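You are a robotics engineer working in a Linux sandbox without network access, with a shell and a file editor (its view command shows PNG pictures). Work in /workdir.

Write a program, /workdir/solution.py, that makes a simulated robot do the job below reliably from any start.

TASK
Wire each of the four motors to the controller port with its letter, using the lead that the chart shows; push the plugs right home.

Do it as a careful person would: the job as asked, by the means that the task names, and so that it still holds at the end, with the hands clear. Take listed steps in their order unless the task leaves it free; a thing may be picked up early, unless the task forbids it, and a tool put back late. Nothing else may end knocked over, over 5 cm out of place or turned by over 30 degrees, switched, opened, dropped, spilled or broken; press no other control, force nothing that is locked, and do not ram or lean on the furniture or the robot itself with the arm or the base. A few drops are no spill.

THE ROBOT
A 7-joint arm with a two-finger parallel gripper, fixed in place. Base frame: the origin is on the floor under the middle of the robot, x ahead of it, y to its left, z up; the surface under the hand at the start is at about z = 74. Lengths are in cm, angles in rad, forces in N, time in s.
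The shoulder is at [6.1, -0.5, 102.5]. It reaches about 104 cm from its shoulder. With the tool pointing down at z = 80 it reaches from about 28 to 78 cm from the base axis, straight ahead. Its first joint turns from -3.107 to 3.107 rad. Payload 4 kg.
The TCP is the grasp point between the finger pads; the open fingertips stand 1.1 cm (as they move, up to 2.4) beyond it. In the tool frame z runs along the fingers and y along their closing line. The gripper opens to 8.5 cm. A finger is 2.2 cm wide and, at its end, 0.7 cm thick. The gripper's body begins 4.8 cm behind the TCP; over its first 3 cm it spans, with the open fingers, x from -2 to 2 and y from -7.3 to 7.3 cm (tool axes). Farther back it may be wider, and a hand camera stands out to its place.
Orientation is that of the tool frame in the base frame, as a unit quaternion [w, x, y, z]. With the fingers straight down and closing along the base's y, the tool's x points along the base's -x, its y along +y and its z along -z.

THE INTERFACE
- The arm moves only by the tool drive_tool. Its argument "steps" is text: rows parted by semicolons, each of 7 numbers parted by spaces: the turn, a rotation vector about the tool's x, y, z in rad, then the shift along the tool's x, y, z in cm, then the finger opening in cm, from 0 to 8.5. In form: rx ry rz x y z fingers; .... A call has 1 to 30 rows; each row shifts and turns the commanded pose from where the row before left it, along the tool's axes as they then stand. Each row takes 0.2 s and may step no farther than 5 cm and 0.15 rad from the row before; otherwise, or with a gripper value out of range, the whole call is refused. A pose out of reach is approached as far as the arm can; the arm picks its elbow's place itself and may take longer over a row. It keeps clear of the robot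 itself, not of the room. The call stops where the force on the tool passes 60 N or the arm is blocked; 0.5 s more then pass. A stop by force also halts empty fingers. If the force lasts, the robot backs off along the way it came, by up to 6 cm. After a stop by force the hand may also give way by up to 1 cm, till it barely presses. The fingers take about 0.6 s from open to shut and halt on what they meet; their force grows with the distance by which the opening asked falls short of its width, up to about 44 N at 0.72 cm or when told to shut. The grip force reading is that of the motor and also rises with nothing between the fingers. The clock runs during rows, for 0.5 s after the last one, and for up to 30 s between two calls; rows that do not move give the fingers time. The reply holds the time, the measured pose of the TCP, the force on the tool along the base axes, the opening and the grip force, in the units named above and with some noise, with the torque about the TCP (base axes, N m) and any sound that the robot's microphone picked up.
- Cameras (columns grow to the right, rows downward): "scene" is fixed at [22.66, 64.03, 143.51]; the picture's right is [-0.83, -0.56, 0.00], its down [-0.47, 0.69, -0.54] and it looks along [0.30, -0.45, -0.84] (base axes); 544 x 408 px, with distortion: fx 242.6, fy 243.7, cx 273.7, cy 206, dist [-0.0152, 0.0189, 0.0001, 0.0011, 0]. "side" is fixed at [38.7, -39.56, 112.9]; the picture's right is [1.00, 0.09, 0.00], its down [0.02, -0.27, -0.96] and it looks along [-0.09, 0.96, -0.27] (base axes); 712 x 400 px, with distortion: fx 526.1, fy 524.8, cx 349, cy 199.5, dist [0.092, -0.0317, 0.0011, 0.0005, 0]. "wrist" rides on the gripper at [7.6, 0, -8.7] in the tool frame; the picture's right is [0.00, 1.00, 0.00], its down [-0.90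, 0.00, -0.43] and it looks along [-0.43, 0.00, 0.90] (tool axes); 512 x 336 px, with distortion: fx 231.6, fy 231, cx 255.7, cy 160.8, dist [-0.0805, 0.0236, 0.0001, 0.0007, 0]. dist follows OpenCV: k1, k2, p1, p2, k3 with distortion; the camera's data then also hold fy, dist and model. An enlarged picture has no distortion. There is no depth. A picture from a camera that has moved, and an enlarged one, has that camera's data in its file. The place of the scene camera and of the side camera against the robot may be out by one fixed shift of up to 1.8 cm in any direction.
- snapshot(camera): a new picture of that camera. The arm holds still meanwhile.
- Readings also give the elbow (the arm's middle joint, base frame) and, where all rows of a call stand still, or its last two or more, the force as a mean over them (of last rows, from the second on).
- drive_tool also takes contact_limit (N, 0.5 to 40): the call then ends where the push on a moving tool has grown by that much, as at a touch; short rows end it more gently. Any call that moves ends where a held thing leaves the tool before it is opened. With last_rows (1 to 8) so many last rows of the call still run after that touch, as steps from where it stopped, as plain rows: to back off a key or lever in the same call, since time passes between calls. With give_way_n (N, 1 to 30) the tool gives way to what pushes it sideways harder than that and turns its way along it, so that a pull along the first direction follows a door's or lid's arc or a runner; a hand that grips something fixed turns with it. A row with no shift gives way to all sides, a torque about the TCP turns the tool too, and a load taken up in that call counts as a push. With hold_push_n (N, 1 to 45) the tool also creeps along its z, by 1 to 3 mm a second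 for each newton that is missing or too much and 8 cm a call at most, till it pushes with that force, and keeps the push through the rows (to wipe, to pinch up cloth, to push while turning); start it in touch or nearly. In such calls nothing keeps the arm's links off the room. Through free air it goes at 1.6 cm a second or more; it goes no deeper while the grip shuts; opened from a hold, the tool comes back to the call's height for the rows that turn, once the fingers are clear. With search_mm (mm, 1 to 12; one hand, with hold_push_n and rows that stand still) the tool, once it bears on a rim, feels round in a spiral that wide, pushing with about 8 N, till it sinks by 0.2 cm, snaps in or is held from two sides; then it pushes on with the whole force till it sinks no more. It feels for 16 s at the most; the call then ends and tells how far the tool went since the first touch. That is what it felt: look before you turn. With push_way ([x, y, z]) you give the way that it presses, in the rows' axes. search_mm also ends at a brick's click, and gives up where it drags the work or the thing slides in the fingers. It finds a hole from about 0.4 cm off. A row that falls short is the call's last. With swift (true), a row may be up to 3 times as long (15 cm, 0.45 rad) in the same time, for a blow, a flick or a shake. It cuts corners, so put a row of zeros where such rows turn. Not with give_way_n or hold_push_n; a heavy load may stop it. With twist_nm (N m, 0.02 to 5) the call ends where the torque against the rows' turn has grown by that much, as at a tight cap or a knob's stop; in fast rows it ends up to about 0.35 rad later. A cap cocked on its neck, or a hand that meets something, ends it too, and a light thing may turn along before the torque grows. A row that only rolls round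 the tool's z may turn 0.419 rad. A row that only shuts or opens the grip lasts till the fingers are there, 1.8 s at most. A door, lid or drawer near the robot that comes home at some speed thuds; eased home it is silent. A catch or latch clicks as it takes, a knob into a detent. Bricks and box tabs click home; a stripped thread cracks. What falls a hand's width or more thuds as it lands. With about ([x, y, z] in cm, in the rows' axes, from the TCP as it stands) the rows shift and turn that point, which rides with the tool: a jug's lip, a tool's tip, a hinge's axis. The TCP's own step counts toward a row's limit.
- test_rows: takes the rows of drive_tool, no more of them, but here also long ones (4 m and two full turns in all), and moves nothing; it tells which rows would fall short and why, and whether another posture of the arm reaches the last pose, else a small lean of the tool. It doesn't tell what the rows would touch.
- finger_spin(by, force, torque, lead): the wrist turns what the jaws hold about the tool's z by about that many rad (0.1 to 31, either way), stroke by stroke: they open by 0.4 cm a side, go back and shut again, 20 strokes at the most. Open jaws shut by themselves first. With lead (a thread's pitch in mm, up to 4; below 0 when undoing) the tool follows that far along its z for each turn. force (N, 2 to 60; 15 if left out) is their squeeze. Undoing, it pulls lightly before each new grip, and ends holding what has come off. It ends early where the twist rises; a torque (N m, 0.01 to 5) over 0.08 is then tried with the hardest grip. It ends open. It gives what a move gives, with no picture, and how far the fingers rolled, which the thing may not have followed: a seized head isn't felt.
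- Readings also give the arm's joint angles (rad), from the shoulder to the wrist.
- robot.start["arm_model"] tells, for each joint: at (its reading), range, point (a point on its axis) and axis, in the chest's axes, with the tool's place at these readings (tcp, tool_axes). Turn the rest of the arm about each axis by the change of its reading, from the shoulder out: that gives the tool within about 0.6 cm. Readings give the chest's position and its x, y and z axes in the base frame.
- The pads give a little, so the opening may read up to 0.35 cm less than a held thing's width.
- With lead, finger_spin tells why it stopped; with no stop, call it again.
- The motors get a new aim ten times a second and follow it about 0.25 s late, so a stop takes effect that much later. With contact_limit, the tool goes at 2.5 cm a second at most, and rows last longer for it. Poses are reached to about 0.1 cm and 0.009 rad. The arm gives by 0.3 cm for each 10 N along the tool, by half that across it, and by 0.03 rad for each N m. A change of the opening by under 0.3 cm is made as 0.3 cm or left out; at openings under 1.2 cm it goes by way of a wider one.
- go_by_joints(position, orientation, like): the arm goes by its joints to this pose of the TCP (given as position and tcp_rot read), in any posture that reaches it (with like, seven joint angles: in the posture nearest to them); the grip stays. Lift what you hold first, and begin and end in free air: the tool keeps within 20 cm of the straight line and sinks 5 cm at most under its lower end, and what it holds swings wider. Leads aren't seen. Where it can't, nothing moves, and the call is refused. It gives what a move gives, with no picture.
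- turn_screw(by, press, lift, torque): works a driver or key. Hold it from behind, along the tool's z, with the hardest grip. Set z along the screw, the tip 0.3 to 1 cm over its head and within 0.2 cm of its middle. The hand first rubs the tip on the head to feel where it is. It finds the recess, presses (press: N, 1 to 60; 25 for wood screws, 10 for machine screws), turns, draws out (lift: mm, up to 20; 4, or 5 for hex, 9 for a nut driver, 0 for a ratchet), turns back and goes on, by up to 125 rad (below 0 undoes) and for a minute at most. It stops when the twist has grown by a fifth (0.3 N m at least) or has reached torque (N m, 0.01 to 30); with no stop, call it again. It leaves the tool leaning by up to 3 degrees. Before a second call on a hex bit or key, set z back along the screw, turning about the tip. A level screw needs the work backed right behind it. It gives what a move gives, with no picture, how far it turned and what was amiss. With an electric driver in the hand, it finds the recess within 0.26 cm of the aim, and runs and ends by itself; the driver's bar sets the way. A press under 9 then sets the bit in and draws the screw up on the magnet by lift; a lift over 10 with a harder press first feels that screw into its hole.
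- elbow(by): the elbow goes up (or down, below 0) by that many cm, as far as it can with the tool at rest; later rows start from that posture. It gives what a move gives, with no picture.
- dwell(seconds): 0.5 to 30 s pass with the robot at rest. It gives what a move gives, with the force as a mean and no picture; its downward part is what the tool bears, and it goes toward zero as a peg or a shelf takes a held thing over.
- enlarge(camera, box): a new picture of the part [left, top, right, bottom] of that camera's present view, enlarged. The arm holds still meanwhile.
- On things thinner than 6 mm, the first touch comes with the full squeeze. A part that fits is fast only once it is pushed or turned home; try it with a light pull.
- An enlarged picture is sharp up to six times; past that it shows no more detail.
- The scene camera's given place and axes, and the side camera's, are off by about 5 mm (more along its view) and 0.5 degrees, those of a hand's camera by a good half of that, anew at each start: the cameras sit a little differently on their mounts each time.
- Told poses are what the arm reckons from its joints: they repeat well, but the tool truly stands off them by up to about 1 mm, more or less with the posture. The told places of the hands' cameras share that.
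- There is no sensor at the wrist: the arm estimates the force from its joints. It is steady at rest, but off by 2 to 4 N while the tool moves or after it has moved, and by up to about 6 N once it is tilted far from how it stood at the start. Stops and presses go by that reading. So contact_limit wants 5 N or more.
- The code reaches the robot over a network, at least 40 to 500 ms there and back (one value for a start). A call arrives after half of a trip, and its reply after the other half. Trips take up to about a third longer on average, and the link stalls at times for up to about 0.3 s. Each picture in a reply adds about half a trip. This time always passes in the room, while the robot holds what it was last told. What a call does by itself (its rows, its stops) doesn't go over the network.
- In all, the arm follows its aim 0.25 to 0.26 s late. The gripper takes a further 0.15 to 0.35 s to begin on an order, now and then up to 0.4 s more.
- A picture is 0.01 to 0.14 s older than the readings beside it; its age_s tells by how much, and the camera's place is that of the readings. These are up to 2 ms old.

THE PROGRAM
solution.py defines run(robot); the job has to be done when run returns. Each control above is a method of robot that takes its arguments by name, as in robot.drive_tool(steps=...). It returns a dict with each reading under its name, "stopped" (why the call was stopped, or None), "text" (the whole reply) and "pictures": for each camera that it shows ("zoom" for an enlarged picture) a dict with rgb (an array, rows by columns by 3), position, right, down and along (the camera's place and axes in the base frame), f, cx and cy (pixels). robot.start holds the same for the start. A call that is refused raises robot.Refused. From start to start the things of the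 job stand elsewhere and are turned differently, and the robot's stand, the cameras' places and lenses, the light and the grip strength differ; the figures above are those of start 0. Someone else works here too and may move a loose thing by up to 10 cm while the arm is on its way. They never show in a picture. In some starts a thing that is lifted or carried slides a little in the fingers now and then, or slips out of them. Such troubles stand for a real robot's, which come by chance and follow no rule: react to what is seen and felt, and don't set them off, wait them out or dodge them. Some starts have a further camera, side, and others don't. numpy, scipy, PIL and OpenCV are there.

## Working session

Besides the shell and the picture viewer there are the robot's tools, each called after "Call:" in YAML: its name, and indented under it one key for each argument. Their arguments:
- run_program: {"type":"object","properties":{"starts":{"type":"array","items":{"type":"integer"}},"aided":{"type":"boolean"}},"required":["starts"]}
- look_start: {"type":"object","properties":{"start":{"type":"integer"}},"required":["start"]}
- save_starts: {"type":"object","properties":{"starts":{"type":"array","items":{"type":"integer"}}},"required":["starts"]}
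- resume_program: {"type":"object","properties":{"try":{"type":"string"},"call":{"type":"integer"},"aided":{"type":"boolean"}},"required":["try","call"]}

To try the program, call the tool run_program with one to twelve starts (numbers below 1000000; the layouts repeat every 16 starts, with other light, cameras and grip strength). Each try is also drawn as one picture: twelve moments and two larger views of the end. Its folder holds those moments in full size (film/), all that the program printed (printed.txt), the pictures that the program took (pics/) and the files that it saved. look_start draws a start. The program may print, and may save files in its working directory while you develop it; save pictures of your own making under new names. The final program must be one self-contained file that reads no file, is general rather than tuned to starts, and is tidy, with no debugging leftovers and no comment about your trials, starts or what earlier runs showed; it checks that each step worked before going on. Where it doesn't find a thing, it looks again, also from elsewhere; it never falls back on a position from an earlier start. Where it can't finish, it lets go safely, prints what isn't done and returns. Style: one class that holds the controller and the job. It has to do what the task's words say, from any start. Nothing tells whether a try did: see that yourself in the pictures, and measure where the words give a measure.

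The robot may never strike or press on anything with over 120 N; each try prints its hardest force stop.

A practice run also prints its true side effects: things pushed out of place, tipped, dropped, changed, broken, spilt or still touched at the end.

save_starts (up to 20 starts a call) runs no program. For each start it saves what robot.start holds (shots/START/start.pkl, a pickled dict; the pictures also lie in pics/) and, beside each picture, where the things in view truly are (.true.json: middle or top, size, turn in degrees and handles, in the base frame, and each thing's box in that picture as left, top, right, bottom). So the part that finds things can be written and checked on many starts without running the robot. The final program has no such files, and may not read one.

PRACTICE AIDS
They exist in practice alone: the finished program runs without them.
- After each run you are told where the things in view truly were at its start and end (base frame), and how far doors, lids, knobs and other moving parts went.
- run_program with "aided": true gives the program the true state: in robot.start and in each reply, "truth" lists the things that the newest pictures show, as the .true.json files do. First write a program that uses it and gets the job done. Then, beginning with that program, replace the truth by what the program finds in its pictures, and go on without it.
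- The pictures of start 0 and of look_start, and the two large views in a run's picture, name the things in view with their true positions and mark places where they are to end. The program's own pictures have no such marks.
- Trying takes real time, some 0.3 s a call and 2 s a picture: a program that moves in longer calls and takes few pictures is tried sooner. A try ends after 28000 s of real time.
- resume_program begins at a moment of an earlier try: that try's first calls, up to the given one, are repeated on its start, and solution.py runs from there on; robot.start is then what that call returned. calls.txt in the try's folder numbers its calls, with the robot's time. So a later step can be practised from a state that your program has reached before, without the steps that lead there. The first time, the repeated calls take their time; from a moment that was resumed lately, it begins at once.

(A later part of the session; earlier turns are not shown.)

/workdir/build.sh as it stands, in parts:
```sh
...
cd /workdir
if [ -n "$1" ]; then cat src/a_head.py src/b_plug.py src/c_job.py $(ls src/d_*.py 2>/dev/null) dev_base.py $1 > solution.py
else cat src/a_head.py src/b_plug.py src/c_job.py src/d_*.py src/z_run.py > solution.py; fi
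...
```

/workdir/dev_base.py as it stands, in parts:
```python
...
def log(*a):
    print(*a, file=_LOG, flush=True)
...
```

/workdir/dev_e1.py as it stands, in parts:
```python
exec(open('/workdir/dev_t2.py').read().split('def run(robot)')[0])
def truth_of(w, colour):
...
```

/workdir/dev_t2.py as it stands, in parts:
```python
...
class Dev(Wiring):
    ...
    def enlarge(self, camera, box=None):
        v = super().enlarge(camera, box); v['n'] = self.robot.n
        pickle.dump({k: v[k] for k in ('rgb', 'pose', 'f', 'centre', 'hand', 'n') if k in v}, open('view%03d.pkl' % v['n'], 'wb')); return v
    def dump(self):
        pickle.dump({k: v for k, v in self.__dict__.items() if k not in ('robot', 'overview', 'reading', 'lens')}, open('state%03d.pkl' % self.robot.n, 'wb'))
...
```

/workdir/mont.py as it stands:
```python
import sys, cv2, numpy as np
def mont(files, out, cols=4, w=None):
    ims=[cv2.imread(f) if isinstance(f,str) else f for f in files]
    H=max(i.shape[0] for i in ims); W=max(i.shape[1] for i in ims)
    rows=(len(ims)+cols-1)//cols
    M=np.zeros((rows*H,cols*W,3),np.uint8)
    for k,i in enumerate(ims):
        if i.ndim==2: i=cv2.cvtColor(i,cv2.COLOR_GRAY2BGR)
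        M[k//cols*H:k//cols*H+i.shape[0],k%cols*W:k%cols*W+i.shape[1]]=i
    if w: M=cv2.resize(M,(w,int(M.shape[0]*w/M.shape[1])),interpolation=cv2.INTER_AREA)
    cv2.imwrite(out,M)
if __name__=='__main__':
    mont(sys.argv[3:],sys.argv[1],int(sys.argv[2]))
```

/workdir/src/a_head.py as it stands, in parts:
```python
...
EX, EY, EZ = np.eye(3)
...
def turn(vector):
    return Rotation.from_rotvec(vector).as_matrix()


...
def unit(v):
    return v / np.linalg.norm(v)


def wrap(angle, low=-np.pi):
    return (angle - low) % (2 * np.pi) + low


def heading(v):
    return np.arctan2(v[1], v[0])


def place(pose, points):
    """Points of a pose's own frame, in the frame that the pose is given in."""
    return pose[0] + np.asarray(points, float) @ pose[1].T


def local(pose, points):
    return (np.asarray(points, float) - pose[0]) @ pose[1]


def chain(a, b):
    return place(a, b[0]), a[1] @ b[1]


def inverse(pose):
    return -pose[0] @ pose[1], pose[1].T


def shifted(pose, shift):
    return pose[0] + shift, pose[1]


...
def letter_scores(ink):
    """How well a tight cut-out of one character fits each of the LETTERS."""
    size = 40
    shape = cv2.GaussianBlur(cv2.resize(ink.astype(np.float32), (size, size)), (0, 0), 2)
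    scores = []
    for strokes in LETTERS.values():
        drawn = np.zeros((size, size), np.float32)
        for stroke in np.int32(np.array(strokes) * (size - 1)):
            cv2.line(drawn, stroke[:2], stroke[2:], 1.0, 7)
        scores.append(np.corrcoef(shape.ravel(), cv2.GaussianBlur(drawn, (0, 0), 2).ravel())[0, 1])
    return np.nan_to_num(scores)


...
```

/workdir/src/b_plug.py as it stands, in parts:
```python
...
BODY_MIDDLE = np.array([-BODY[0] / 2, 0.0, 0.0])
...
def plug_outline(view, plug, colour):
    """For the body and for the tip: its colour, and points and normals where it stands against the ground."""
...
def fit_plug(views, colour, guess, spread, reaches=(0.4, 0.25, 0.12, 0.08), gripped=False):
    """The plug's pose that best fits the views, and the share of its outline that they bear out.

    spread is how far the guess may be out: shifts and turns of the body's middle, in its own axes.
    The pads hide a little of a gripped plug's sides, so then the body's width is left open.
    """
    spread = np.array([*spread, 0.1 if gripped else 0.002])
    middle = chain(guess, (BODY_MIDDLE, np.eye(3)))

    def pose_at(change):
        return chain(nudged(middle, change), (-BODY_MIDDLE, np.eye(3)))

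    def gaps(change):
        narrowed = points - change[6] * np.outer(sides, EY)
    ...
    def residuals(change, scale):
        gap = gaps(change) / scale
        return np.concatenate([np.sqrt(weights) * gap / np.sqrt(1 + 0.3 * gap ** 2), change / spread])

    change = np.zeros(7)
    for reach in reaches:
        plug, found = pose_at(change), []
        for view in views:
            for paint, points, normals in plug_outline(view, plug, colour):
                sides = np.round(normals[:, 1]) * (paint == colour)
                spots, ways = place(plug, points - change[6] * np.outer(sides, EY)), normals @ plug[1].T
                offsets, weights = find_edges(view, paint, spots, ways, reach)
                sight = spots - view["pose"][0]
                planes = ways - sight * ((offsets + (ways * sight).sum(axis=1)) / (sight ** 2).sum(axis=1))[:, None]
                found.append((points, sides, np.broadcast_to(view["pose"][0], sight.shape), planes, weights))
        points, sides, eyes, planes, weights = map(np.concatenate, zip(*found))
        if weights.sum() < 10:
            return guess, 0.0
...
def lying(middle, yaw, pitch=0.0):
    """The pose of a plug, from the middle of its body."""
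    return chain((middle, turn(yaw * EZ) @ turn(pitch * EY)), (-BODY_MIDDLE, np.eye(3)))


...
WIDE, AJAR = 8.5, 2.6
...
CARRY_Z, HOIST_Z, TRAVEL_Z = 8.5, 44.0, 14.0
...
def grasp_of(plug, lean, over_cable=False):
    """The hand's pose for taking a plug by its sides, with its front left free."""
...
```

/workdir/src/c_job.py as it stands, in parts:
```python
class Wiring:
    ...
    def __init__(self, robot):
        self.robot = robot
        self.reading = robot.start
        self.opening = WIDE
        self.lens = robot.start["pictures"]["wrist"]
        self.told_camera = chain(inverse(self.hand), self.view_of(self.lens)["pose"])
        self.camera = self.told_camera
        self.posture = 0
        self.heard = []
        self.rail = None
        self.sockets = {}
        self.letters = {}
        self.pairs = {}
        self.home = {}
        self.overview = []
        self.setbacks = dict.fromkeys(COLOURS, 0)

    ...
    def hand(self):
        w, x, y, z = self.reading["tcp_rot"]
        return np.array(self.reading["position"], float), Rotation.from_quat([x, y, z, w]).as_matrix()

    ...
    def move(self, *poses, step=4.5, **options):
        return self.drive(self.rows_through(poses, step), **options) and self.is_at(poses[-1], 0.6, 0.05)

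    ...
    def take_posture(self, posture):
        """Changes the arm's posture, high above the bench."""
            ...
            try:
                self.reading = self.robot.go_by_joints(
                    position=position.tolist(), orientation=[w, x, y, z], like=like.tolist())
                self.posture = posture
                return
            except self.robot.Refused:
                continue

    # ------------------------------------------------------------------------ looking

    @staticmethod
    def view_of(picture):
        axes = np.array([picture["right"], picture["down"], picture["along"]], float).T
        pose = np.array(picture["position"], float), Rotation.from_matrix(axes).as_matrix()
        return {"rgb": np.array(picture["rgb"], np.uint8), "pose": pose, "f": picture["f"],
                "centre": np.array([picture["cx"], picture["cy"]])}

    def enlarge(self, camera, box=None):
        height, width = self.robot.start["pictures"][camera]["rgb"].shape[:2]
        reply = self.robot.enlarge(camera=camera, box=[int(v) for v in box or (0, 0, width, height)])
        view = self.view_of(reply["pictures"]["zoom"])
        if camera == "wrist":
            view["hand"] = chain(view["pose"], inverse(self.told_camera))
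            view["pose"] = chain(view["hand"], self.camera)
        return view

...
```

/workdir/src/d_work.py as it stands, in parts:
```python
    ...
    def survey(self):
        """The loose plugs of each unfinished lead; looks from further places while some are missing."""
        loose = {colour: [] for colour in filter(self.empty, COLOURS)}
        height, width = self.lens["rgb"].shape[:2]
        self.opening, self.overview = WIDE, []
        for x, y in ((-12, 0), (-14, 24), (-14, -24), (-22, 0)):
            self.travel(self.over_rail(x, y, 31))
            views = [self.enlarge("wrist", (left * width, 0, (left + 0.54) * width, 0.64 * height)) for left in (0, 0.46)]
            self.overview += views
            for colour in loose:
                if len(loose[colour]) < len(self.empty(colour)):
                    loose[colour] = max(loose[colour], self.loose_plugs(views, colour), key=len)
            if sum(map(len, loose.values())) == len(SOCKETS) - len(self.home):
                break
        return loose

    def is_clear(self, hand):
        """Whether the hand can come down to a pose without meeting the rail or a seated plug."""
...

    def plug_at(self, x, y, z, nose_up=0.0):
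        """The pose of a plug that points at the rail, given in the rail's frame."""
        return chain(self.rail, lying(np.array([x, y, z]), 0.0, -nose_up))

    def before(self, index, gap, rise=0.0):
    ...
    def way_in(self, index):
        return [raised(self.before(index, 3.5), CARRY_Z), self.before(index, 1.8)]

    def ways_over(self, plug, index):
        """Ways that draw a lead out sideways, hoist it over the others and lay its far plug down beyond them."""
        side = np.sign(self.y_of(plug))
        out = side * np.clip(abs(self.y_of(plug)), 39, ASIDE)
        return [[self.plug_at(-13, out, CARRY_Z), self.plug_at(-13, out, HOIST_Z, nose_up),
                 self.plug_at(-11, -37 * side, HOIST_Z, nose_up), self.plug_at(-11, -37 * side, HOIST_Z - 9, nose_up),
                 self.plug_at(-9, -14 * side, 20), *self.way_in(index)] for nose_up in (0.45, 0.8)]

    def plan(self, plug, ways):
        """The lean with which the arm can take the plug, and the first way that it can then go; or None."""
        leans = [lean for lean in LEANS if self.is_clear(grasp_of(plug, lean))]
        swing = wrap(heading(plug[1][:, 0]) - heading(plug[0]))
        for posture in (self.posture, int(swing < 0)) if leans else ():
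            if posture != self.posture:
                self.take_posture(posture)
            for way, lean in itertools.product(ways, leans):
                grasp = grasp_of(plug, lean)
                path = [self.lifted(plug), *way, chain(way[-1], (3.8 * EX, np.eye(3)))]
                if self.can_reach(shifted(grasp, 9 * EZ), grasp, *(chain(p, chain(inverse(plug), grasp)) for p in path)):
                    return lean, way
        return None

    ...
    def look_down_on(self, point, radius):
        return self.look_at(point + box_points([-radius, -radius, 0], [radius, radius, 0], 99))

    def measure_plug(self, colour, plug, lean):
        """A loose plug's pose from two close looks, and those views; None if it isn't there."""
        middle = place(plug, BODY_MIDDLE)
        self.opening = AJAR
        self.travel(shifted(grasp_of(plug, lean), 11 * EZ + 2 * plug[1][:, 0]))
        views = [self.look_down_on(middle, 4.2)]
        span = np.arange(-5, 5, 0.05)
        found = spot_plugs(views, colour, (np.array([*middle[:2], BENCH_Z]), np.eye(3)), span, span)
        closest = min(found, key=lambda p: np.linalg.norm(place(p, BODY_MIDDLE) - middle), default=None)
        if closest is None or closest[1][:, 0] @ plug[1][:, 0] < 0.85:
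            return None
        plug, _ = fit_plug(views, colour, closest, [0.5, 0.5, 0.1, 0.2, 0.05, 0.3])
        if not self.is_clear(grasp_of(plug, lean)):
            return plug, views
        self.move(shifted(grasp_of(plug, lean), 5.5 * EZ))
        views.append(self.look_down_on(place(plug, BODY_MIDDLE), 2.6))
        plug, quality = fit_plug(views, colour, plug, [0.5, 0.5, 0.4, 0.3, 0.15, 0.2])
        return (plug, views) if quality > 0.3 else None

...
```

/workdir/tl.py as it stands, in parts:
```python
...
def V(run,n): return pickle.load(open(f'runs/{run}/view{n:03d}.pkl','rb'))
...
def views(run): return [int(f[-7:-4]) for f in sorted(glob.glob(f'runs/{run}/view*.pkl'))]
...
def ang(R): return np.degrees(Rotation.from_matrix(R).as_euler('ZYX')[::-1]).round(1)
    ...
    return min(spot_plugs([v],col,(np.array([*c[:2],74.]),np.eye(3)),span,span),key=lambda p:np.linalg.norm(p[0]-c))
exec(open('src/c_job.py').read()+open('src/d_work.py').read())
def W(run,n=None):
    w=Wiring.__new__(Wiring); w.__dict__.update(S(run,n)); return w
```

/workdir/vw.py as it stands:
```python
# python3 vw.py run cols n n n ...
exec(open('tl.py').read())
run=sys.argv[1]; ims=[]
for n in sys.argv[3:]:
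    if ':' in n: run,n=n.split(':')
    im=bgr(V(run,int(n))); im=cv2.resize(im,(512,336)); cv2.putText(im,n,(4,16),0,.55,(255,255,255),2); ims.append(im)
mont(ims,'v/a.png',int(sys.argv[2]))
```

```bash
cd /workdir && cat > t_y2.py <<'E'
exec(open('tl.py').read())
import re
for run in sys.argv[1:]:
    L=open(f'runs/{run}/log.txt').read().split('\n'); vs=views(run); w=W(run)
    print(run,'told cam',w.told_camera[0],ang(w.told_camera[1]),'cal',w.camera[0])
    for l in L:
        m=re.match(r'   #(\d+) drive [\d.]+ (\[.*?\])',l)
        if m and int(m[1])+1 in vs:
            v=V(run,int(m[1])+1); print('  ',m[1],local(v['hand'],eval(m[2])),'snap' in l)
E
python3 t_y2.py 021_start0 021_start12 021_start7 | head -50; head -c 600 runs/021_start0/calls.txt
```

```text
021_start0 told cam [ 7.5   0.02 -8.66] [-25.4   0.   90. ] cal [ 7.54  0.18 -8.87]
   73 [-0.02  0.1   0.  ] True
   124 [-0.05  0.1  -0.04] True
   195 [-0.04  0.12 -0.05] True
   220 [-0.03  0.08 -0.03] True
   243 [-0.03  0.1  -0.06] False
   248 [-0.02  0.11 -0.03] False
   255 [-0.05  0.09 -0.  ] True
   388 [-0.03  0.09 -0.05] False
   395 [-0.04  0.12 -0.04] False
   402 [-0.04  0.11 -0.01] True
   465 [-0.03  0.1  -0.04] True
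   546 [-0.06  0.09 -0.06] False
   551 [-0.02  0.12 -0.03] True
021_start12 told cam [ 7.79  0.04 -8.64] [-25.4   0.   90.1] cal [ 7.62  0.12 -8.6 ]
   74 [ 0.03 -0.12  0.01] True
   98 [ 0.03 -0.13 -0.  ] True
   123 [ 0.06 -0.12  0.05] True
   148 [ 0.05 -0.11  0.04] True
   173 [ 0.08 -0.12 -0.02] False
   180 [ 0.04 -0.12  0.03] True
   221 [ 0.06 -0.14  0.02] True
   262 [ 0.07 -0.09  0.04] True
   287 [ 0.07 -0.11  0.06] True
021_start7 told cam [ 7.57  0.15 -8.62] [-25.4  -0.   90. ] cal [ 7.51  0.27 -8.66]
   52 [ 0.09  0.1  -0.  ] True
   75 [ 0.08  0.07 -0.02] True
   101 [ 0.09  0.1  -0.03] True
   126 [ 0.08  0.08 -0.01] True
   149 [ 0.1   0.12 -0.01] True
   219 [ 0.06  0.1  -0.02] True
   250 [0.09 0.07 0.02] True
   275 [0.09 0.08 0.01] True
1 0.8 s drive_tool
2 1.0 s enlarge
3 3.4 s drive_tool
4 15.5 s go_by_joints
5 16.9 s drive_tool
6 17.1 s enlarge
7 19.7 s drive_tool
8 19.8 s enlarge
9 22.1 s drive_tool
10 22.2 s enlarge
11 25.2 s drive_tool
12 25.4 s enlarge
13 27.8 s drive_tool
14 28.0 s enlarge
15 30.2 s drive_tool
16 30.3 s enlarge
17 33.3 s drive_tool
18 33.5 s enlarge
19 35.7 s drive_tool
20 35.9 s enlarge
21 38.1 s drive_tool
22 38.3 s enlarge
23 41.3 s drive_tool
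24 41.5 s enlarge
25 43.9 s drive_tool
26 44.0 s enlarge
27 44.3 s enlarge
28 44.6 s enlarge
29 44.9 s enlarge
30 45.1 s enlarge
31 45.4 s enlarge
32 47.0 s 
```

```bash
cd /workdir && rm -rf src_v3 && cp -r src src_v3 && python3 - <<'E'
import re
def sub(f, a, b):
    s = open(f).read(); assert s.count(a) == 1, (f, a, s.count(a)); open(f, 'w').write(s.replace(a, b))
A, B, C, D = ('src/' + n for n in ('a_head.py', 'b_plug.py', 'c_job.py', 'd_work.py'))
sub(A, """        scores.append(np.corrcoef(shape.ravel(), cv2.GaussianBlur(drawn, (0, 0), 2).ravel())[0, 1])
    return np.nan_to_num(scores)""", """        a, b = (image - image.mean() for image in (shape, cv2.GaussianBlur(drawn, (0, 0), 2)))
        scores.append((a * b).sum() / (np.linalg.norm(a) * np.linalg.norm(b) + 1e-6))
    return np.array(scores)""")
sub(B, """    The pads hide a little of a gripped plug's sides, so then the body's width is left open.
""", """    The pads hide a little of a gripped plug's sides, so then the body's width is left open,
    and its tip, which may stand before something white, counts only once the body fits.
""")
sub(B, """            for paint, points, normals in plug_outline(view, plug, colour):
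""", """            for paint, points, normals in plug_outline(view, plug, colour)[:1 if gripped and reach > 0.15 else 2]:
""")
sub(C, """        self.told_camera = chain(inverse(self.hand), self.view_of(self.lens)["pose"])
        self.camera = self.told_camera
""", """        self.told_camera = self.camera = None
""")
sub(C, """        if camera == "wrist":
            view["hand"]""", """        if camera == "wrist":
            if self.told_camera is None:
                self.told_camera = self.camera = chain(inverse(self.hand), view["pose"])
            view["hand"]""")
sub(C, """    # ------------------------------------------------------------------------ looking
""", """    def is_contorted(self):
        \"\"\"Whether the upper arm has wound its way round to where the arm has little room left.\"\"\"
        first, second = self.reading["joint angles"][:2]
        return second < 0.05 or abs(wrap(first - heading(self.hand[0]))) > 1.9

    # ------------------------------------------------------------------------ looking
""")
sub(D, """        self.opening, self.overview = WIDE, []
""", """        self.opening, self.overview = WIDE, []
        if self.is_contorted():
            self.take_posture(self.posture)
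""")
sub(D, """    def plug_at(self, x, y, z, nose_up=0.0):
        \"\"\"The pose of a plug that points at the rail, given in the rail's frame.\"\"\"
        return chain(self.rail, lying(np.array([x, y, z]), 0.0, -nose_up))
""", """    def plug_at(self, x, y, z):
        \"\"\"The pose of a plug that points at the rail, given in the rail's frame.\"\"\"
        return chain(self.rail, lying(np.array([x, y, z]), 0.0))

    def aloft(self, x, y, z, more_tilt):
        \"\"\"The same high up, tilted the more the farther out it is, which keeps the wrist within easy reach.\"\"\"
        position, rotation = self.plug_at(x, y, z)
        tilt = np.clip((np.linalg.norm(position[:2]) - 58) / 31, -0.3, 0.7) + more_tilt
        return position, turn(tilt * unit(np.cross(position, EZ))) @ rotation
""")
sub(D, """        return [[self.plug_at(-13, out, CARRY_Z), self.plug_at(-13, out, HOIST_Z, nose_up),
                 self.plug_at(-11, -37 * side, HOIST_Z, nose_up), self.plug_at(-11, -37 * side, HOIST_Z - 9, nose_up),
                 self.plug_at(-9, -14 * side, 20), *self.way_in(index)] for nose_up in (0.45, 0.8)]
""", """        high = [*np.linspace([-13, out, HOIST_Z], [-11, -37 * side, HOIST_Z], 4), [-11, -37 * side, HOIST_Z - 9]]
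        return [[self.plug_at(-13, out, CARRY_Z), *(self.aloft(*point, more_tilt) for point in high),
                 self.plug_at(-9, -14 * side, 20), *self.way_in(index)] for more_tilt in (0.0, 0.3)]
""")
sub(D, """        swing = wrap(heading(plug[1][:, 0]) - heading(plug[0]))
        for posture in (self.posture, int(swing < 0)) if leans else ():
            if posture != self.posture:
                self.take_posture(posture)
""", """        fitting = int(wrap(heading(plug[1][:, 0]) - heading(plug[0])) < 0)
        for posture in (None, fitting, 1 - fitting) if leans else ():
            if posture is not None:
                self.take_posture(posture)
""")
sub(D, """        self.move(shifted(grasp_of(plug, lean), 5.5 * EZ))
        views.append(self.look_down_on(place(plug, BODY_MIDDLE), 2.6))
        plug, quality = fit_plug(views, colour, plug, [0.5, 0.5, 0.4, 0.3, 0.15, 0.2])
""", """        middle, slanted = place(plug, BODY_MIDDLE), []
        for side in (-7, 7):
            pose = shifted(grasp_of(plug, lean), 11 * EZ + side * plug[1][:, 1])
            if self.is_clear(pose):
                self.move(pose)
                slanted.append(self.look_down_on(middle, 2.6))
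        self.move(shifted(grasp_of(plug, lean), 11 * EZ), shifted(grasp_of(plug, lean), 5.5 * EZ))
        views.append(self.look_down_on(middle, 2.6))
        plug, quality = fit_plug(views + slanted, colour, plug, [0.5, 0.5, 0.2, 0.3, 0.15, 0.2])
""")
s = open('dev_t2.py').read()
s = s.replace("""v['n'] = self.robot.n
""", """v['n'] = self.robot.n
        if camera == 'wrist' and np.linalg.norm(v['hand'][0] - self.hand[0]) > 0.06: log('  #%d hand off' % v['n'], local(v['hand'], self.hand[0]))
""")
open('dev_t2.py', 'w').write(s)
E
./build.sh dev_t2.py
```

```text
1397 solution.py
```

Call:
run_program:
  starts: [0,3]
  aided: true

```text
start 0: the program ran to its end; ended at 704 s after 412 calls; force stops 0; side effects: none; picture: runs/022_start0/film.png
truly, at the start (base frame, cm): blue lead middle [25.1, 50.5, 74.3]; blue plug middle [23.8, 61.8, 74.6], turned -22.0 degrees; blue plug middle [34.0, 57.5, 74.6], turned -23.0 degrees; red lead middle [25.0, 43.7, 74.4]; red plug middle [25.3, 55.0, 74.6], turned -28.0 degrees; red plug middle [33.4, 50.4, 74.6], turned -24.0 degrees; green lead middle [36.3, 31.1, 74.3]; green plug middle [37.6, 42.4, 74.6], turned -35.0 degrees; green plug middle [46.6, 36.1, 74.6], turned -35.0 degrees; yellow lead middle [49.3, 30.0, 74.3]; yellow plug middle [57.5, 38.2, 74.6], turned -76.0 degrees; yellow plug middle [60.2, 27.6, 74.6], turned -76.0 degrees
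truly, at the end (base frame, cm): blue lead middle [48.5, 38.1, 76.7]; blue plug middle [46.6, 52.0, 78.0], turned -44.0 degrees; blue plug middle [62.4, 36.2, 78.0], turned -45.0 degrees; red lead middle [30.0, 54.8, 76.0]; red plug middle [33.4, 65.2, 78.0], turned -45.0 degrees; red plug middle [40.4, 58.2, 78.0], turned -45.0 degrees; green lead middle [29.6, 57.0, 76.7]; green plug middle [27.7, 70.8, 78.0], turned -45.0 degrees; green plug middle [43.5, 55.1, 78.0], turned -45.0 degrees; yellow lead middle [46.4, 38.5, 76.0]; yellow plug middle [49.6, 48.8, 78.0], turned -45.0 degrees; yellow plug middle [56.7, 41.8, 78.0], turned -43.0 degrees; wiring chart middle [57.3, 68.0, 87.3], turned -45.0 degrees
P b>v r2+ r1+ g0-----+ g3+ y6+ y5(noplan)(tug)! y5(noplan)(tug)! y5(noplan)(tug)! y5(noplan)(tug)! y5+ b4^+ b7+ I

start 3: the program ran to its end; ended at 593 s after 301 calls; force stops 0; side effects: none; picture: runs/022_start3/film.png
truly, at the start (base frame, cm): blue lead middle [24.9, 35.7, 74.3]; blue plug middle [25.7, 47.0, 74.6], turned -33.0 degrees; blue plug middle [34.9, 41.0, 74.6], turned -33.0 degrees; red lead middle [31.4, 43.4, 74.5]; red plug middle [31.7, 55.2, 74.6], turned -35.0 degrees; red plug middle [40.7, 48.9, 74.6], turned -35.0 degrees; green lead middle [45.9, 27.2, 74.3]; green plug middle [49.5, 37.9, 74.6], turned -48.0 degrees; green plug middle [56.9, 29.8, 74.6], turned -48.0 degrees; yellow lead middle [52.4, 12.3, 74.3]; yellow plug middle [54.7, 23.5, 74.6], turned -41.0 degrees; yellow plug middle [63.0, 16.3, 74.6], turned -41.0 degrees
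truly, at the end (base frame, cm): blue lead middle [52.1, 27.5, 76.3]; blue plug middle [50.1, 41.4, 78.0], turned -44.0 degrees; blue plug middle [65.9, 25.6, 78.0], turned -45.0 degrees; red lead middle [34.3, 43.6, 76.2]; red plug middle [36.9, 54.6, 78.0], turned -45.0 degrees; red plug middle [43.9, 47.6, 78.0], turned -45.0 degrees; green lead middle [33.2, 46.5, 76.3]; green plug middle [31.2, 60.2, 78.0], turned -45.0 degrees; green plug middle [47.0, 44.5, 78.0], turned -45.0 degrees; yellow lead middle [51.9, 27.1, 76.2]; yellow plug middle [53.3, 38.2, 78.0], turned -45.0 degrees; yellow plug middle [60.3, 31.2, 78.0], turned -44.0 degrees; wiring chart middle [57.2, 68.2, 87.3], turned -40.0 degrees
P b>~v r2+ r1+ g0+ g3+ y5+ y6+ b4^+ b7-+ I
```

```bash
cd /workdir && grep -h "hand off" runs/022_start*/log.txt | head -5; grep -c "hand off" runs/022_start*/log.txt; grep -h "measured\|push" runs/022_start0/log.txt | cut -c1-130; echo;  grep -h "measured\|push" runs/022_start3/log.txt | cut -c1-130; grep -n "CONVEY" runs/022_start0/log.txt | cut -c1-100
```

```text
  #8 hand off [0.03 0.02 0.05]
  #10 hand off [-0.06  0.06  0.01]
  #12 hand off [ 0.04 -0.05  0.01]
  #16 hand off [-0.13  0.06  0.01]
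  #22 hand off [-0.04  0.06  0.02]
runs/022_start0/log.txt:52
runs/022_start3/log.txt:66
  #43 measured [-10.39  20.81   0.6 ] rpy [-0.7 -0.3 22.6] [0. 0.]
  #69 measured [-11.71   5.94   0.7 ] rpy [-1.5  0.2 13.8] [0. 0.]
  #81 push 27 from [-1.19 -0.01  0.01] [ 0.1 -0.1 -0.2] to [ 0.04  0.04 -0.  ] SNAP
  #98 measured [-14.63  23.07   0.61] rpy [ 0.6  0.1 50.4] [0. 0.]
  #110 push 27 from [-1.24  0.03  0.05] [0.2 0.  0. ] to [ 0.08  0.04 -0.06] SNAP
  #127 measured [-14.39  -2.57   0.65] rpy [-0.9  0.   9.5] [0. 0.]
  #139 push 27 from [-1.24  0.06  0.08] [ 0.3 -0.2  0.1] to [-0.5   0.05 -0.21] stall
  #146 push 27 from [-1.3  -0.11 -0.09] [ 0.4  0.1 -0.1] to [-0.64  0.05  0.01] stall
  #153 push 30 from [-1.22 -0.04  0.07] [ 0.4  0.  -0.4] to [-0.57  0.04  0.06] stall
  #159 push 35 from [-1.25  0.03  0.03] [-0.1 -0.2  0.1] to [-0.85  0.02  0.08] stall
  #166 push 32 from [-1.24  0.05 -0.23] [0.2 0.2 0.1] to [-1.05  0.18 -0.48] stall
  #173 push 32 from [-1.17 -0.02  0.14] [ 0.1  0.2 -0.2] to [-0.13  0.03  0.12] SNAP
  #190 measured [-12.97  -0.27   0.46] rpy [ -1.7  -0.8 -71.3] [0. 0.]
  #200 push 27 from [-1.26 -0.02 -0.03] [-0.1  0.3 -0.2] to [ 0.16  0.05 -0.11] SNAP
  #217 measured [ -8.8  -29.03   0.56] rpy [  0.2  -0.1 -30.7] [0. 0.]
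  #229 push 27 from [-1.25  0.03 -0.03] [ 0.   0.  -0.3] to [ 0.09  0.03 -0.02] SNAP
  #323 measured [ -7.98 -12.39   0.65] rpy [ -0.8   0.2 -36.7] [0. 0.]
  #335 push 27 from [-1.23  0.05 -0.11] [ 0.2 -0.   0.1] to [-0.16  0.05  0.01] SNAP
  #352 measured [-12.8   43.91   0.51] rpy [ 0.3 -0.8 29.7] [0. 0.]
  #371 push 27 from [-1.23 -0.02 -0.04] [ 0.2 -0.  -0.1] to [ 0.11  0.06 -0.09] SNAP
  #388 measured [-16.17 -27.46   0.56] rpy [ -0.3  -0.1 -82.4] [0. 0.]
  #399 push 27 from [-1.26  0.01 -0.02] [0.1 0.3 0.2] to [ 0.05  0.   -0.1 ] SNAP

  #43 measured [-14.53  18.93   0.66] rpy [ 1.9 -0.5 12.3] [0.01 0.29]
  #69 measured [-2.64  9.65  0.69] rpy [ 0.5 -0.2 -7.7] [0. 0.]
  #79 push 27 from [-1.25 -0.02  0.04] [-0.2  0.1  0. ] to [ 0.12  0.   -0.03] SNAP
  #96 measured [-4.19 20.69  0.63] rpy [ 0.7 -0.1  2.2] [0. 0.]
  #107 push 27 from [-1.23  0.04 -0.02] [ 0.2 -0.1  0. ] to [ 0.1   0.03 -0.03] SNAP
  #124 measured [-4.15 -4.19  0.71] rpy [ 0.7  0.  -2.4] [0. 0.]
  #136 push 27 from [-1.26  0.02  0.03] [-0.3 -0.4 -0.1] to [ 0.08  0.03 -0.04] SNAP
  #153 measured [-8.85 -0.03  0.62] rpy [ -0.5  -0.5 -59.2] [0. 0.]
  #165 push 27 from [-1.32  0.04  0.09] [ 0.   0.4 -0. ] to [ 0.19 -0.01 -0.06] SNAP
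  #182 measured [-10.71 -18.03   0.64] rpy [ 0.7 -0.   4.7] [0. 0.]
  #192 push 27 from [-1.21  0.02  0.02] [ 0.3 -0.   0. ] to [ 0.1  -0.01  0.02] SNAP
  #209 measured [ -9.44 -28.13   0.67] rpy [ -0.8   0.  -49.8] [0. 0.]
  #220 push 27 from [-1.29  0.    0.02] [0.1 0.  0.4] to [ 0.1  -0.03 -0.04] SNAP
  #237 measured [-13.    43.85   0.71] rpy [ 1.1  0.1 29.6] [0. 0.]
  #256 push 27 from [-1.25  0.01 -0.08] [-0.2  0.1 -0. ] to [ 0.09 -0.02 -0.02] SNAP
  #273 measured [-15.76 -27.73   0.73] rpy [ -0.4   0.1 -81.8] [0. 0.]
  #283 push 27 from [-1.25  0.   -0.01] [-0.   0.1 -0. ] to [-0.28 -0.04 -0.01] stall
  #288 push 27 from [-1.25  0.02 -0.1 ] [-0.1 -0.2  0. ] to [ 0.12 -0.05 -0.05] SNAP
11:CONVEY #34 t=49.6 blue None [-10.4  20.6   0.6] rpy [ 0.   0.  22.5]
21:CONVEY #60 t=100.4 red 2 [-11.8   5.8   0.6] rpy [ 0.  0. 15.]
36:CONVEY #89 t=145.1 red 1 [-14.8  22.8   0.6] rpy [ 0.   0.  52.5]
55:CONVEY #118 t=191.8 green 0 [-14.6  -2.8   0.6] rpy [0.  0.  7.5]
99:CONVEY #181 t=301.6 green 3 [-13.   -0.2   0.6] rpy [  0.   0. -75.]
118:CONVEY #208 t=345.6 yellow 6 [ -8.8 -29.2   0.6] rpy [  0.   0. -30.]
137:CONVEY #237 t=393.8 yellow 5 [ -3.4 -19.4   0.6] rpy [  0.    0.  -52.5]
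148:CONVEY #258 t=424.6 yellow 5 [ -3.4 -19.4   0.6] rpy [  0.    0.  -52.5]
160:CONVEY #277 t=453.8 yellow 5 [ -3.4 -19.4   0.6] rpy [  0.    0.  -52.5]
172:CONVEY #296 t=483.3 yellow 5 [ -3.4 -19.4   0.6] rpy [  0.   0. -60.]
183:CONVEY #314 t=514.5 yellow 5 [ -8.  -12.6   0.6] rpy [  0.    0.  -37.5]
199:CONVEY #343 t=556.9 blue 4 [-13.   43.4   0.6] rpy [ 0.  0. 30.]
216:CONVEY #379 t=650.5 blue 7 [-16.2 -27.6   0.6] rpy [  0.    0.  -82.5]
```

```bash
cd /workdir && sed -n 55,183p runs/022_start0/log.txt | grep -v "test\|costs" | cut -c1-170 | sed -n '1,46p;78,125p'; python3 - <<'E'
import re,numpy as np
for s in (0,3):
    a=np.array([[float(x) for x in re.findall(r'\[(.*?)\]',l)[0].split()] for l in open(f'runs/022_start{s}/log.txt') if 'hand off' in l]); print(np.median(a,0),a.std(0))
E
```

```text
CONVEY #118 t=191.8 green 0 [-14.6  -2.8   0.6] rpy [0.  0.  7.5]
  lean 0.25 way 0
  #127 measured [-14.39  -2.57   0.65] rpy [-0.9  0.   9.5] [0. 0.]
  #131 held [-1.52 -0.04  2.69] [ 0.  14.7  0.3] q 0.71 w 1.59 42.9
  #136 held [-1.52 -0.03  2.68] [-0.  14.6 -0. ] q 0.49 w 1.59 43.9
  #136 held [-1.37 -0.03  2.47] [ 0.  10.   0.2] q 0.57 w 1.59 43.9
  socket True [-0.01  0.03 -0.02]
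   #140 drive 237.7 [26.75, 69.94, 80.06] [-0.5, -1.9, 2.0] 1.59 [ 1.09  1.22 -0.8   0.81 -2.19 -1.19 -0.93] ["stopped in row 20: contact
  #139 push 27 from [-1.24  0.06  0.08] [ 0.3 -0.2  0.1] to [-0.5   0.05 -0.21] stall
  gap 0.76
  #143 held [-1.51 -0.03  2.69] [-0.  14.7 -0. ] q 0.47 w 1.59 43.4
  #143 held [-1.33 -0.03  2.44] [ 0.  10.6  0.2] q 0.57 w 1.59 43.4
  socket True [-0.  0. -0.]
   #147 drive 249.3 [26.91, 70.07, 80.18] [-3.1, -4.8, 2.3] 1.59 [ 1.1   1.26 -0.82  0.69 -2.22 -1.28 -0.84] ["stopped in row 18: contact
  #146 push 27 from [-1.3  -0.11 -0.09] [ 0.4  0.1 -0.1] to [-0.64  0.05  0.01] stall
  gap 0.58
  #150 held [-1.34 -0.03  2.44] [ 0.  10.5  0.1] q 0.58 w 1.59 43.8
  #150 held [-1.24 -0.03  2.33] [ 0.  12.2  0.1] q 0.58 w 1.59 43.8
  socket True [ 0.01 -0.01  0.01]
   #154 drive 259.9 [27.0, 70.15, 80.28] [-1.3, -2.6, 3.2] 1.59 [ 1.12  1.28 -0.83  0.64 -2.23 -1.32 -0.81] ["stopped in row 20: contact
  #153 push 30 from [-1.22 -0.04  0.07] [ 0.4  0.  -0.4] to [-0.57  0.04  0.06] stall
  gap 0.53
  #157 hand off [-0.06 -0.03  0.  ]
  #157 held [-1.33 -0.04  2.44] [ 0.1 10.7  0.2] q 0.60 w 1.59 44.1
  #157 held [-1.24 -0.04  2.36] [ 0.1 12.4  0.3] q 0.59 w 1.59 44.1
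  socket True [-0.02  0.03 -0.02]
   #160 drive 270.6 [26.79, 69.99, 80.3] [-1.5, -4.3, 1.1] 1.59 [ 1.13  1.29 -0.84  0.6  -2.23 -1.35 -0.79] ["stopped in row 26: contact
  #159 push 35 from [-1.25  0.03  0.03] [-0.1 -0.2  0.1] to [-0.85  0.02  0.08] stall
  gap 0.7
  #163 held [-1.33 -0.04  2.45] [ 0.1 10.8  0.3] q 0.58 w 1.59 44.3
  #163 held [-1.21 -0.04  2.33] [ 0.1 13.   0.3] q 0.58 w 1.59 44.3
  socket True [-0.01 -0.01 -0.01]
   #167 drive 280.4 [26.52, 69.94, 79.71] [-0.9, -3.4, 1.5] 1.59 [ 1.13  1.28 -0.83  0.64 -2.22 -1.32 -0.83] ["stopped in row 19: contact
  #166 push 32 from [-1.24  0.05 -0.23] [0.2 0.2 0.1] to [-1.05  0.18 -0.48] stall
  gap None
  #170 held [-1.33 -0.04  2.45] [ 0.1 10.8  0.4] q 0.61 w 1.59 43.8
  #170 held [-1.22 -0.04  2.34] [ 0.1 12.7  0.4] q 0.60 w 1.59 43.8
  socket True [ 0.01 -0.01  0.01]
   #174 drive 292.4 [27.29, 70.47, 80.32] [-0.9, -3.7, 3.6] 1.59 [ 1.13  1.29 -0.84  0.59 -2.21 -1.35 -0.79] ['heard: snap', "stopped in row 25: contact
  #173 push 32 from [-1.17 -0.02  0.14] [ 0.1  0.2 -0.2] to [-0.13  0.03  0.12] SNAP
  gap None
  -> OK
  #181 seen g[[-13,0,-75]] b[[-13,44,30],[-11,16,-52]] y[[-3,-20,-30],[-9,-29,-30]]
CONVEY #181 t=301.6 green 3 [-13.   -0.2   0.6] rpy [  0.   0. -75.]
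  lean 0.25 way 0
  #184 hand off [-0.01 -0.15  0.04]
  -> OK
  #237 seen b[[-13,44,30],[-11,16,-52]] y[[-3,-19,-52]]
CONVEY #237 t=393.8 yellow 5 [ -3.4 -19.4   0.6] rpy [  0.    0.  -52.5]
  lean None way None
  #237 TUG yellow [ -3.4 -19.4   0.6] rpy [  0.    0.  -52.5]
  #246 cable 70 True [-10.41 -17.8    2.53] 0.19
   #248 drive 411.1 [50.64, 34.44, 78.34] [3.1, 2.6, 0.0] 0.16 [ 0.2   1.1  -0.95  1.38 -2.21 -1.13 -0.27] ["stopped in row 2: contact
   #250 drive 413.7 [50.7, 34.32, 78.0] [2.1, 3.2, 0.7] 0.16 [ 0.2   1.1  -0.95  1.39 -2.2  -1.11 -0.27] ["stopped in row 2: contact
  #255 tug ends at [-10.75 -17.88  14.11]
  -> FAILED
  #257 hand off [-0.01 -0.06  0.04]
  #258 seen b[[-13,44,30],[-11,16,-52]] y[[-3,-19,-52]]
CONVEY #258 t=424.6 yellow 5 [ -3.4 -19.4   0.6] rpy [  0.    0.  -52.5]
  lean None way None
  #258 TUG yellow [ -3.4 -19.4   0.6] rpy [  0.    0.  -52.5]
  #265 cable 68 True [-10.33 -17.9    2.47] 0.16
   #267 drive 439.1 [50.83, 34.54, 78.15] [3.8, 2.6, -0.2] 0.16 [ 0.21  1.1  -0.94  1.37 -2.23 -1.13 -0.27] ["stopped in row 2: contact
   #269 drive 441.7 [50.92, 34.46, 78.03] [4.2, 4.6, -0.2] 0.16 [ 0.2   1.1  -0.94  1.38 -2.22 -1.11 -0.28] ["stopped in row 2: contact
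  #274 tug ends at [-10.69 -18.08  14.04]
  -> FAILED
  #276 hand off [-0.01  0.04  0.12]
  #277 hand off [-0.01  0.07  0.11]
  #277 seen b[[-13,44,30],[-11,16,-52]] y[[-3,-19,-52]]
CONVEY #277 t=453.8 yellow 5 [ -3.4 -19.4   0.6] rpy [  0.    0.  -52.5]
  lean None way None
  #277 TUG yellow [ -3.4 -19.4   0.6] rpy [  0.    0.  -52.5]
  #284 cable 67 True [-10.45 -18.09   2.55] 0.19
   #286 drive 469.2 [50.94, 34.32, 77.99] [2.9, 2.9, -0.5] 0.19 [ 0.21  1.09 -0.92  1.38 -2.23 -1.11 -0.28] ["stopped in row 2: contact
   #288 drive 471.8 [50.99, 34.26, 77.9] [3.1, 3.8, -0.9] 0.19 [ 0.21  1.09 -0.92  1.38 -2.23 -1.11 -0.28] ["stopped in row 2: contact
  #293 tug ends at [-10.76 -18.19  14.14]
  -> FAILED
  #295 hand off [-0.01  0.01  0.06]
  #296 hand off [-0.02  0.    0.06]
  #296 seen b[[-13,44,30],[-11,16,-52]] y[[-3,-19,-60]]
CONVEY #296 t=483.3 yellow 5 [ -3.4 -19.4   0.6] rpy [  0.   0. -60.]
  lean None way None
  #296 TUG yellow [ -3.4 -19.4   0.6] rpy [  0.   0. -60.]
  #299 hand off [ 0.07 -0.06  0.04]
  #304 cable 69 True [ -9.31 -11.77   2.48] 0.32
  #311 tug ends at [-16.26  -7.37  14.  ]
  -> FAILED
  #313 hand off [ 0.05 -0.01  0.07]
  #314 hand off [0.06 0.   0.02]
  #314 seen b[[-13,44,30],[-11,16,-52]] y[[-8,-13,-38]]
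CONVEY #314 t=514.5 yellow 5 [ -8.  -12.6   0.6] rpy [  0.    0.  -37.5]
[-0.01  -0.015  0.025] [0.05354587 0.0814175  0.03416101]
[-0.05   0.     0.015] [0.07094728 0.05823486 0.04643389]
```

```bash
cd /workdir && python3 vw.py 022_start0 3 131 136 141 235 241 243 256 261 300 2>&1 | tail -3; python3 -c "
exec(open('tl.py').read()); print([n for n in views('022_start0') if 128<n<145 or 230<n<305])"
```

```text
           ~^^^^^^^^^^^^
  File "<string>", line 5, in V
FileNotFoundError: [Errno 2] No such file or directory: 'runs/022_start0/view235.pkl'
[131, 136, 141, 143, 231, 236, 237, 240, 257, 258, 261, 276, 277, 280, 295, 296, 299]
```

```bash
cd /workdir && python3 vw.py 022_start0 3 131 136 141 237 240 261 && python3 -c "
import cv2; a=cv2.imread('v/a.png'); print(a.shape)"
```

```text
(672, 1536, 3)
```

View /workdir/v/a.png

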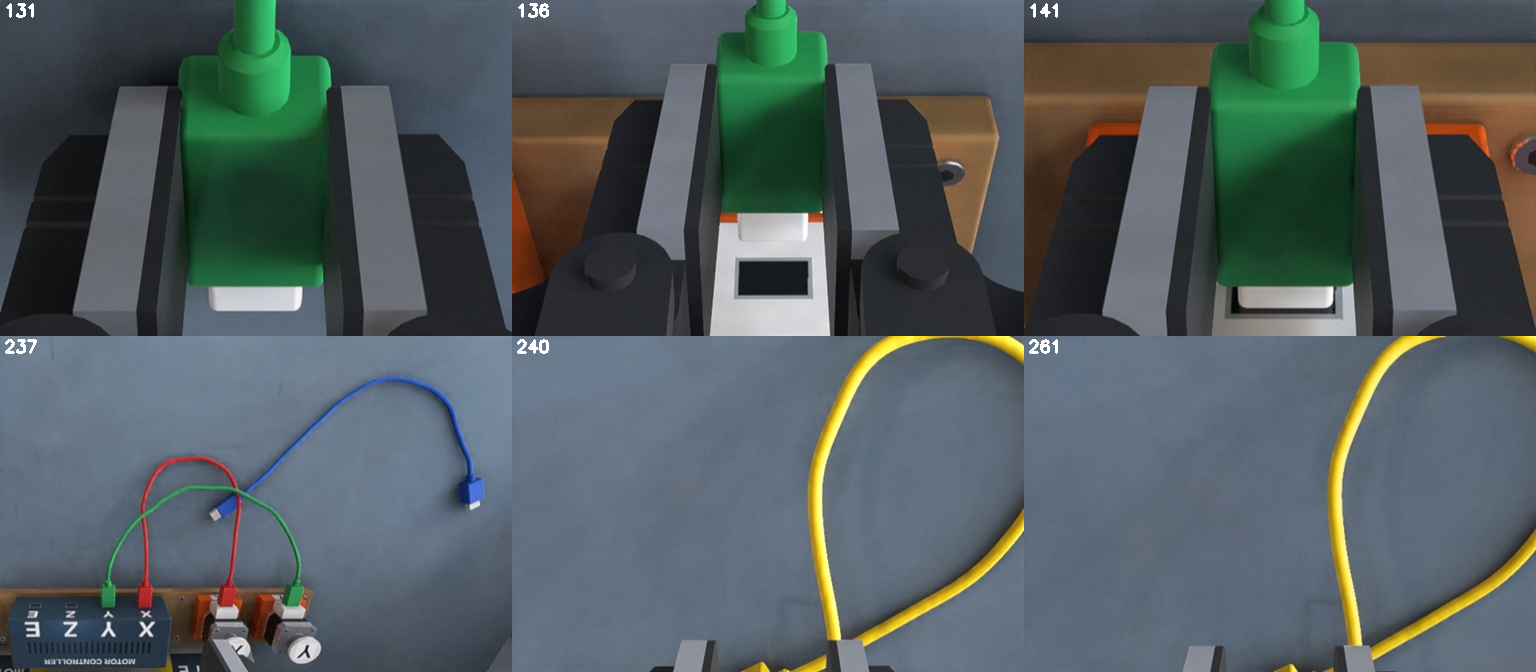

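```bash
cd /workdir && grep -l "search_mm" runs/*/solution.py *.py | head; for f in $(grep -l "search_mm" runs/*/solution.py | head -3); do d=$(dirname $f); grep -n "search_mm" $f | cut -c1-220; grep -ih "felt\|spiral\|first touch\|search" $d/printed.txt $d/log.txt 2>/dev/null | cut -c1-300 | head -8; done
```

```text
runs/012_start6/solution.py
exp1.py
24:        st['r']=robot.drive_tool(steps='; '.join(['0 0 0 0 0 0 0']*3),hold_push_n=14,search_mm=5,push_way=(X@pose()[1]).tolist())
search 265.9 [ 0.89 -0.07  0.04] [1.0, -1.5, -1.5] ['mean force: [-8.03, -1.42, -0.29]', 'the tool went since the first touch: [0.5, -0.11, 0.41]', 'stopped in row 3: it sank and bears again, or is held from two sides; the commanded pose is now the measured one']
search 288.6 [ 1.   -0.12  0.24] [0.6, -0.4, -2.5] ['mean force: [-8.43, -0.2, -2.26]', 'the tool went since the first touch: [0.48, -0.5, -0.01]', 'stopped in row 3: it sank and bears again, or is held from two sides; the commanded pose is now the measured one']
```

```bash
cd /workdir && cat exp1.py | cut -c1-200; cut -c1-260 runs/012_start6/printed.txt | head -50
```

```text
import numpy as np
from scipy.spatial.transform import Rotation
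def run(robot):
    st={'r':robot.start}
    def pose():
        w,x,y,z=st['r']['tcp_rot']; return np.array(st['r']['position']),Rotation.from_quat([x,y,z,w]).as_matrix()
    def go(p,step=0.4,**kw):
        q,R=pose(); n=int(np.linalg.norm(p-q)/step)+1; d=(p-q)@R/n
        st['r']=robot.drive_tool(steps='; '.join(['0 0 0 %.4f %.4f %.4f 0'%tuple(d)]*n),**kw)
    def extra(): return [l[:230] for l in st['r']['text'].split('\n') if not l.startswith(('clock','position','tcp_rot','force','torque','width','gripper_force','joint','elbow','chest','truth'))]
    P=pose()[0].copy(); print('P',P)
    X=np.array([1.,0,0])
    def stand(off):
        go(np.array([P[0]-0.3,*pose()[0][1:]]),0.2)
        for i in range(4):
            go(P+off)
            if np.linalg.norm(pose()[0]-P-off)<0.04: break
    for off in ([0,0,0],[0,0,.15],[0,0,-.15],[0,.15,0],[0,-.15,0],[0,0,.25],[0,0,-.25],[0,.25,0],[0,0,.35],[0,0,-.35]):
        off=np.array(off,float); stand(off); a=pose()[0]-P
        go(pose()[0]+2.0*X,0.1,contact_limit=13)
        print(a.round(2),'->',(pose()[0]-P).round(2),'snap' in st['r']['text'])
    for off in ([0,0,-.35],[0,.3,.2]):
        stand(np.array(off,float)); go(pose()[0]+1.0*X,0.1,contact_limit=6); print('touch',(pose()[0]-P).round(2))
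        st['r']=robot.drive_tool(steps='; '.join(['0 0 0 0 0 0 0']*3),hold_push_n=14,search_mm=5,push_way=(X@pose()[1]).tolist())
        print('search',st['r']['clock'],(pose()[0]-P).round(2),st['r']['force'],extra())
    stand(np.zeros(3))
    for i in range(26):
        R=pose()[1]; st['r']=robot.drive_tool(steps='0 0 0 %.4f %.4f %.4f 0'%tuple(0.13*X@R))
        print(i,(pose()[0]-P).round(2),st['r']['force'],extra() or '')
        if st['r']['force'][0]<-34: break
    for i in range(3):
        go(pose()[0]-2.0*X,0.1,contact_limit=10+10*i); print('pull',(pose()[0]-P).round(2),st['r']['force'],extra())
P [52.49 25.49 80.21]
[ 0.02 -0.02 -0.05] -> [ 0.59  0.01 -0.06] False
[-0.02  0.06  0.22] -> [0.37 0.08 0.18] False
[ 0.08 -0.03 -0.07] -> [ 0.57 -0.03 -0.07] False
[0.07 0.1  0.06] -> [ 0.57  0.02 -0.01] False
[ 0.01 -0.17  0.  ] -> [ 0.73 -0.06 -0.04] False
[-0.03  0.    0.3 ] -> [0.4  0.04 0.3 ] False
[-0.05 -0.01 -0.16] -> [ 0.47  0.03 -0.09] False
[-0.06  0.26 -0.05] -> [ 0.41  0.27 -0.06] False
[ 0.   -0.04  0.41] -> [0.4  0.03 0.35] False
[ 0.02  0.02 -0.34] -> [ 0.41  0.03 -0.38] False
touch [ 0.36  0.   -0.35]
search 265.9 [ 0.89 -0.07  0.04] [1.0, -1.5, -1.5] ['mean force: [-8.03, -1.42, -0.29]', 'the tool went since the first touch: [0.5, -0.11, 0.41]', 'stopped in row 3: it sank and bears again, or is held from two sides; the commanded pose is now the measured on
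touch [0.51 0.38 0.22]
search 288.6 [ 1.   -0.12  0.24] [0.6, -0.4, -2.5] ['mean force: [-8.43, -0.2, -2.26]', 'the tool went since the first touch: [0.48, -0.5, -0.01]', 'stopped in row 3: it sank and bears again, or is held from two sides; the commanded pose is now the measured on
0 [ 0.14  0.02 -0.05] [0.7, -2.4, -3.1] 
1 [ 0.23  0.07 -0.05] [-0.3, -1.7, -3.2] 
2 [ 0.41 -0.03 -0.02] [0.3, -0.3, -3.3] 
3 [ 0.52 -0.01 -0.06] [0.5, 0.1, -1.8] 
4 [ 0.65  0.02 -0.05] [0.5, -0.8, -2.6] 
5 [ 0.66  0.01 -0.04] [-1.5, -0.1, -2.2] 
6 [ 0.67  0.02 -0.03] [-5.0, -1.3, -0.8] 
7 [ 0.68  0.02 -0.03] [-7.1, -1.3, -0.5] 
8 [ 0.68  0.02 -0.02] [-9.0, -2.0, 0.2] 
9 [ 0.69  0.02 -0.02] [-10.9, -1.6, 0.4] 
10 [ 0.69  0.02 -0.01] [-12.6, -2.2, 0.9] 
11 [0.7  0.02 0.  ] [-16.0, -2.5, 2.0] 
12 [0.7  0.04 0.02] [-17.6, -3.0, 2.9] 
13 [0.7  0.04 0.03] [-19.0, -3.4, 3.4] 
14 [0.71 0.04 0.03] [-20.7, -3.2, 3.9] 
15 [0.72 0.05 0.03] [-22.6, -3.7, 4.4] 
16 [0.73 0.06 0.04] [-26.4, -4.4, 5.7] 
17 [0.74 0.07 0.05] [-28.1, -5.2, 6.5] 
18 [0.74 0.07 0.05] [-29.9, -4.8, 6.7] 
19 [0.75 0.08 0.05] [-31.9, -5.5, 9.0] 
20 [0.74 0.1  0.04] [-33.7, -4.6, 8.2] 
21 [0.75 0.11 0.04] [-35.1, -4.8, 8.0] 
pull [ 0.7   0.08 -0.08] [-5.7, 1.0, -1.7] []
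pull [-0.9  -0.16 -0.15] [2.3, -0.8, -1.3] []
pull [-2.73 -0.28 -0.23] [1.7, 0.4, -2.6] []
```

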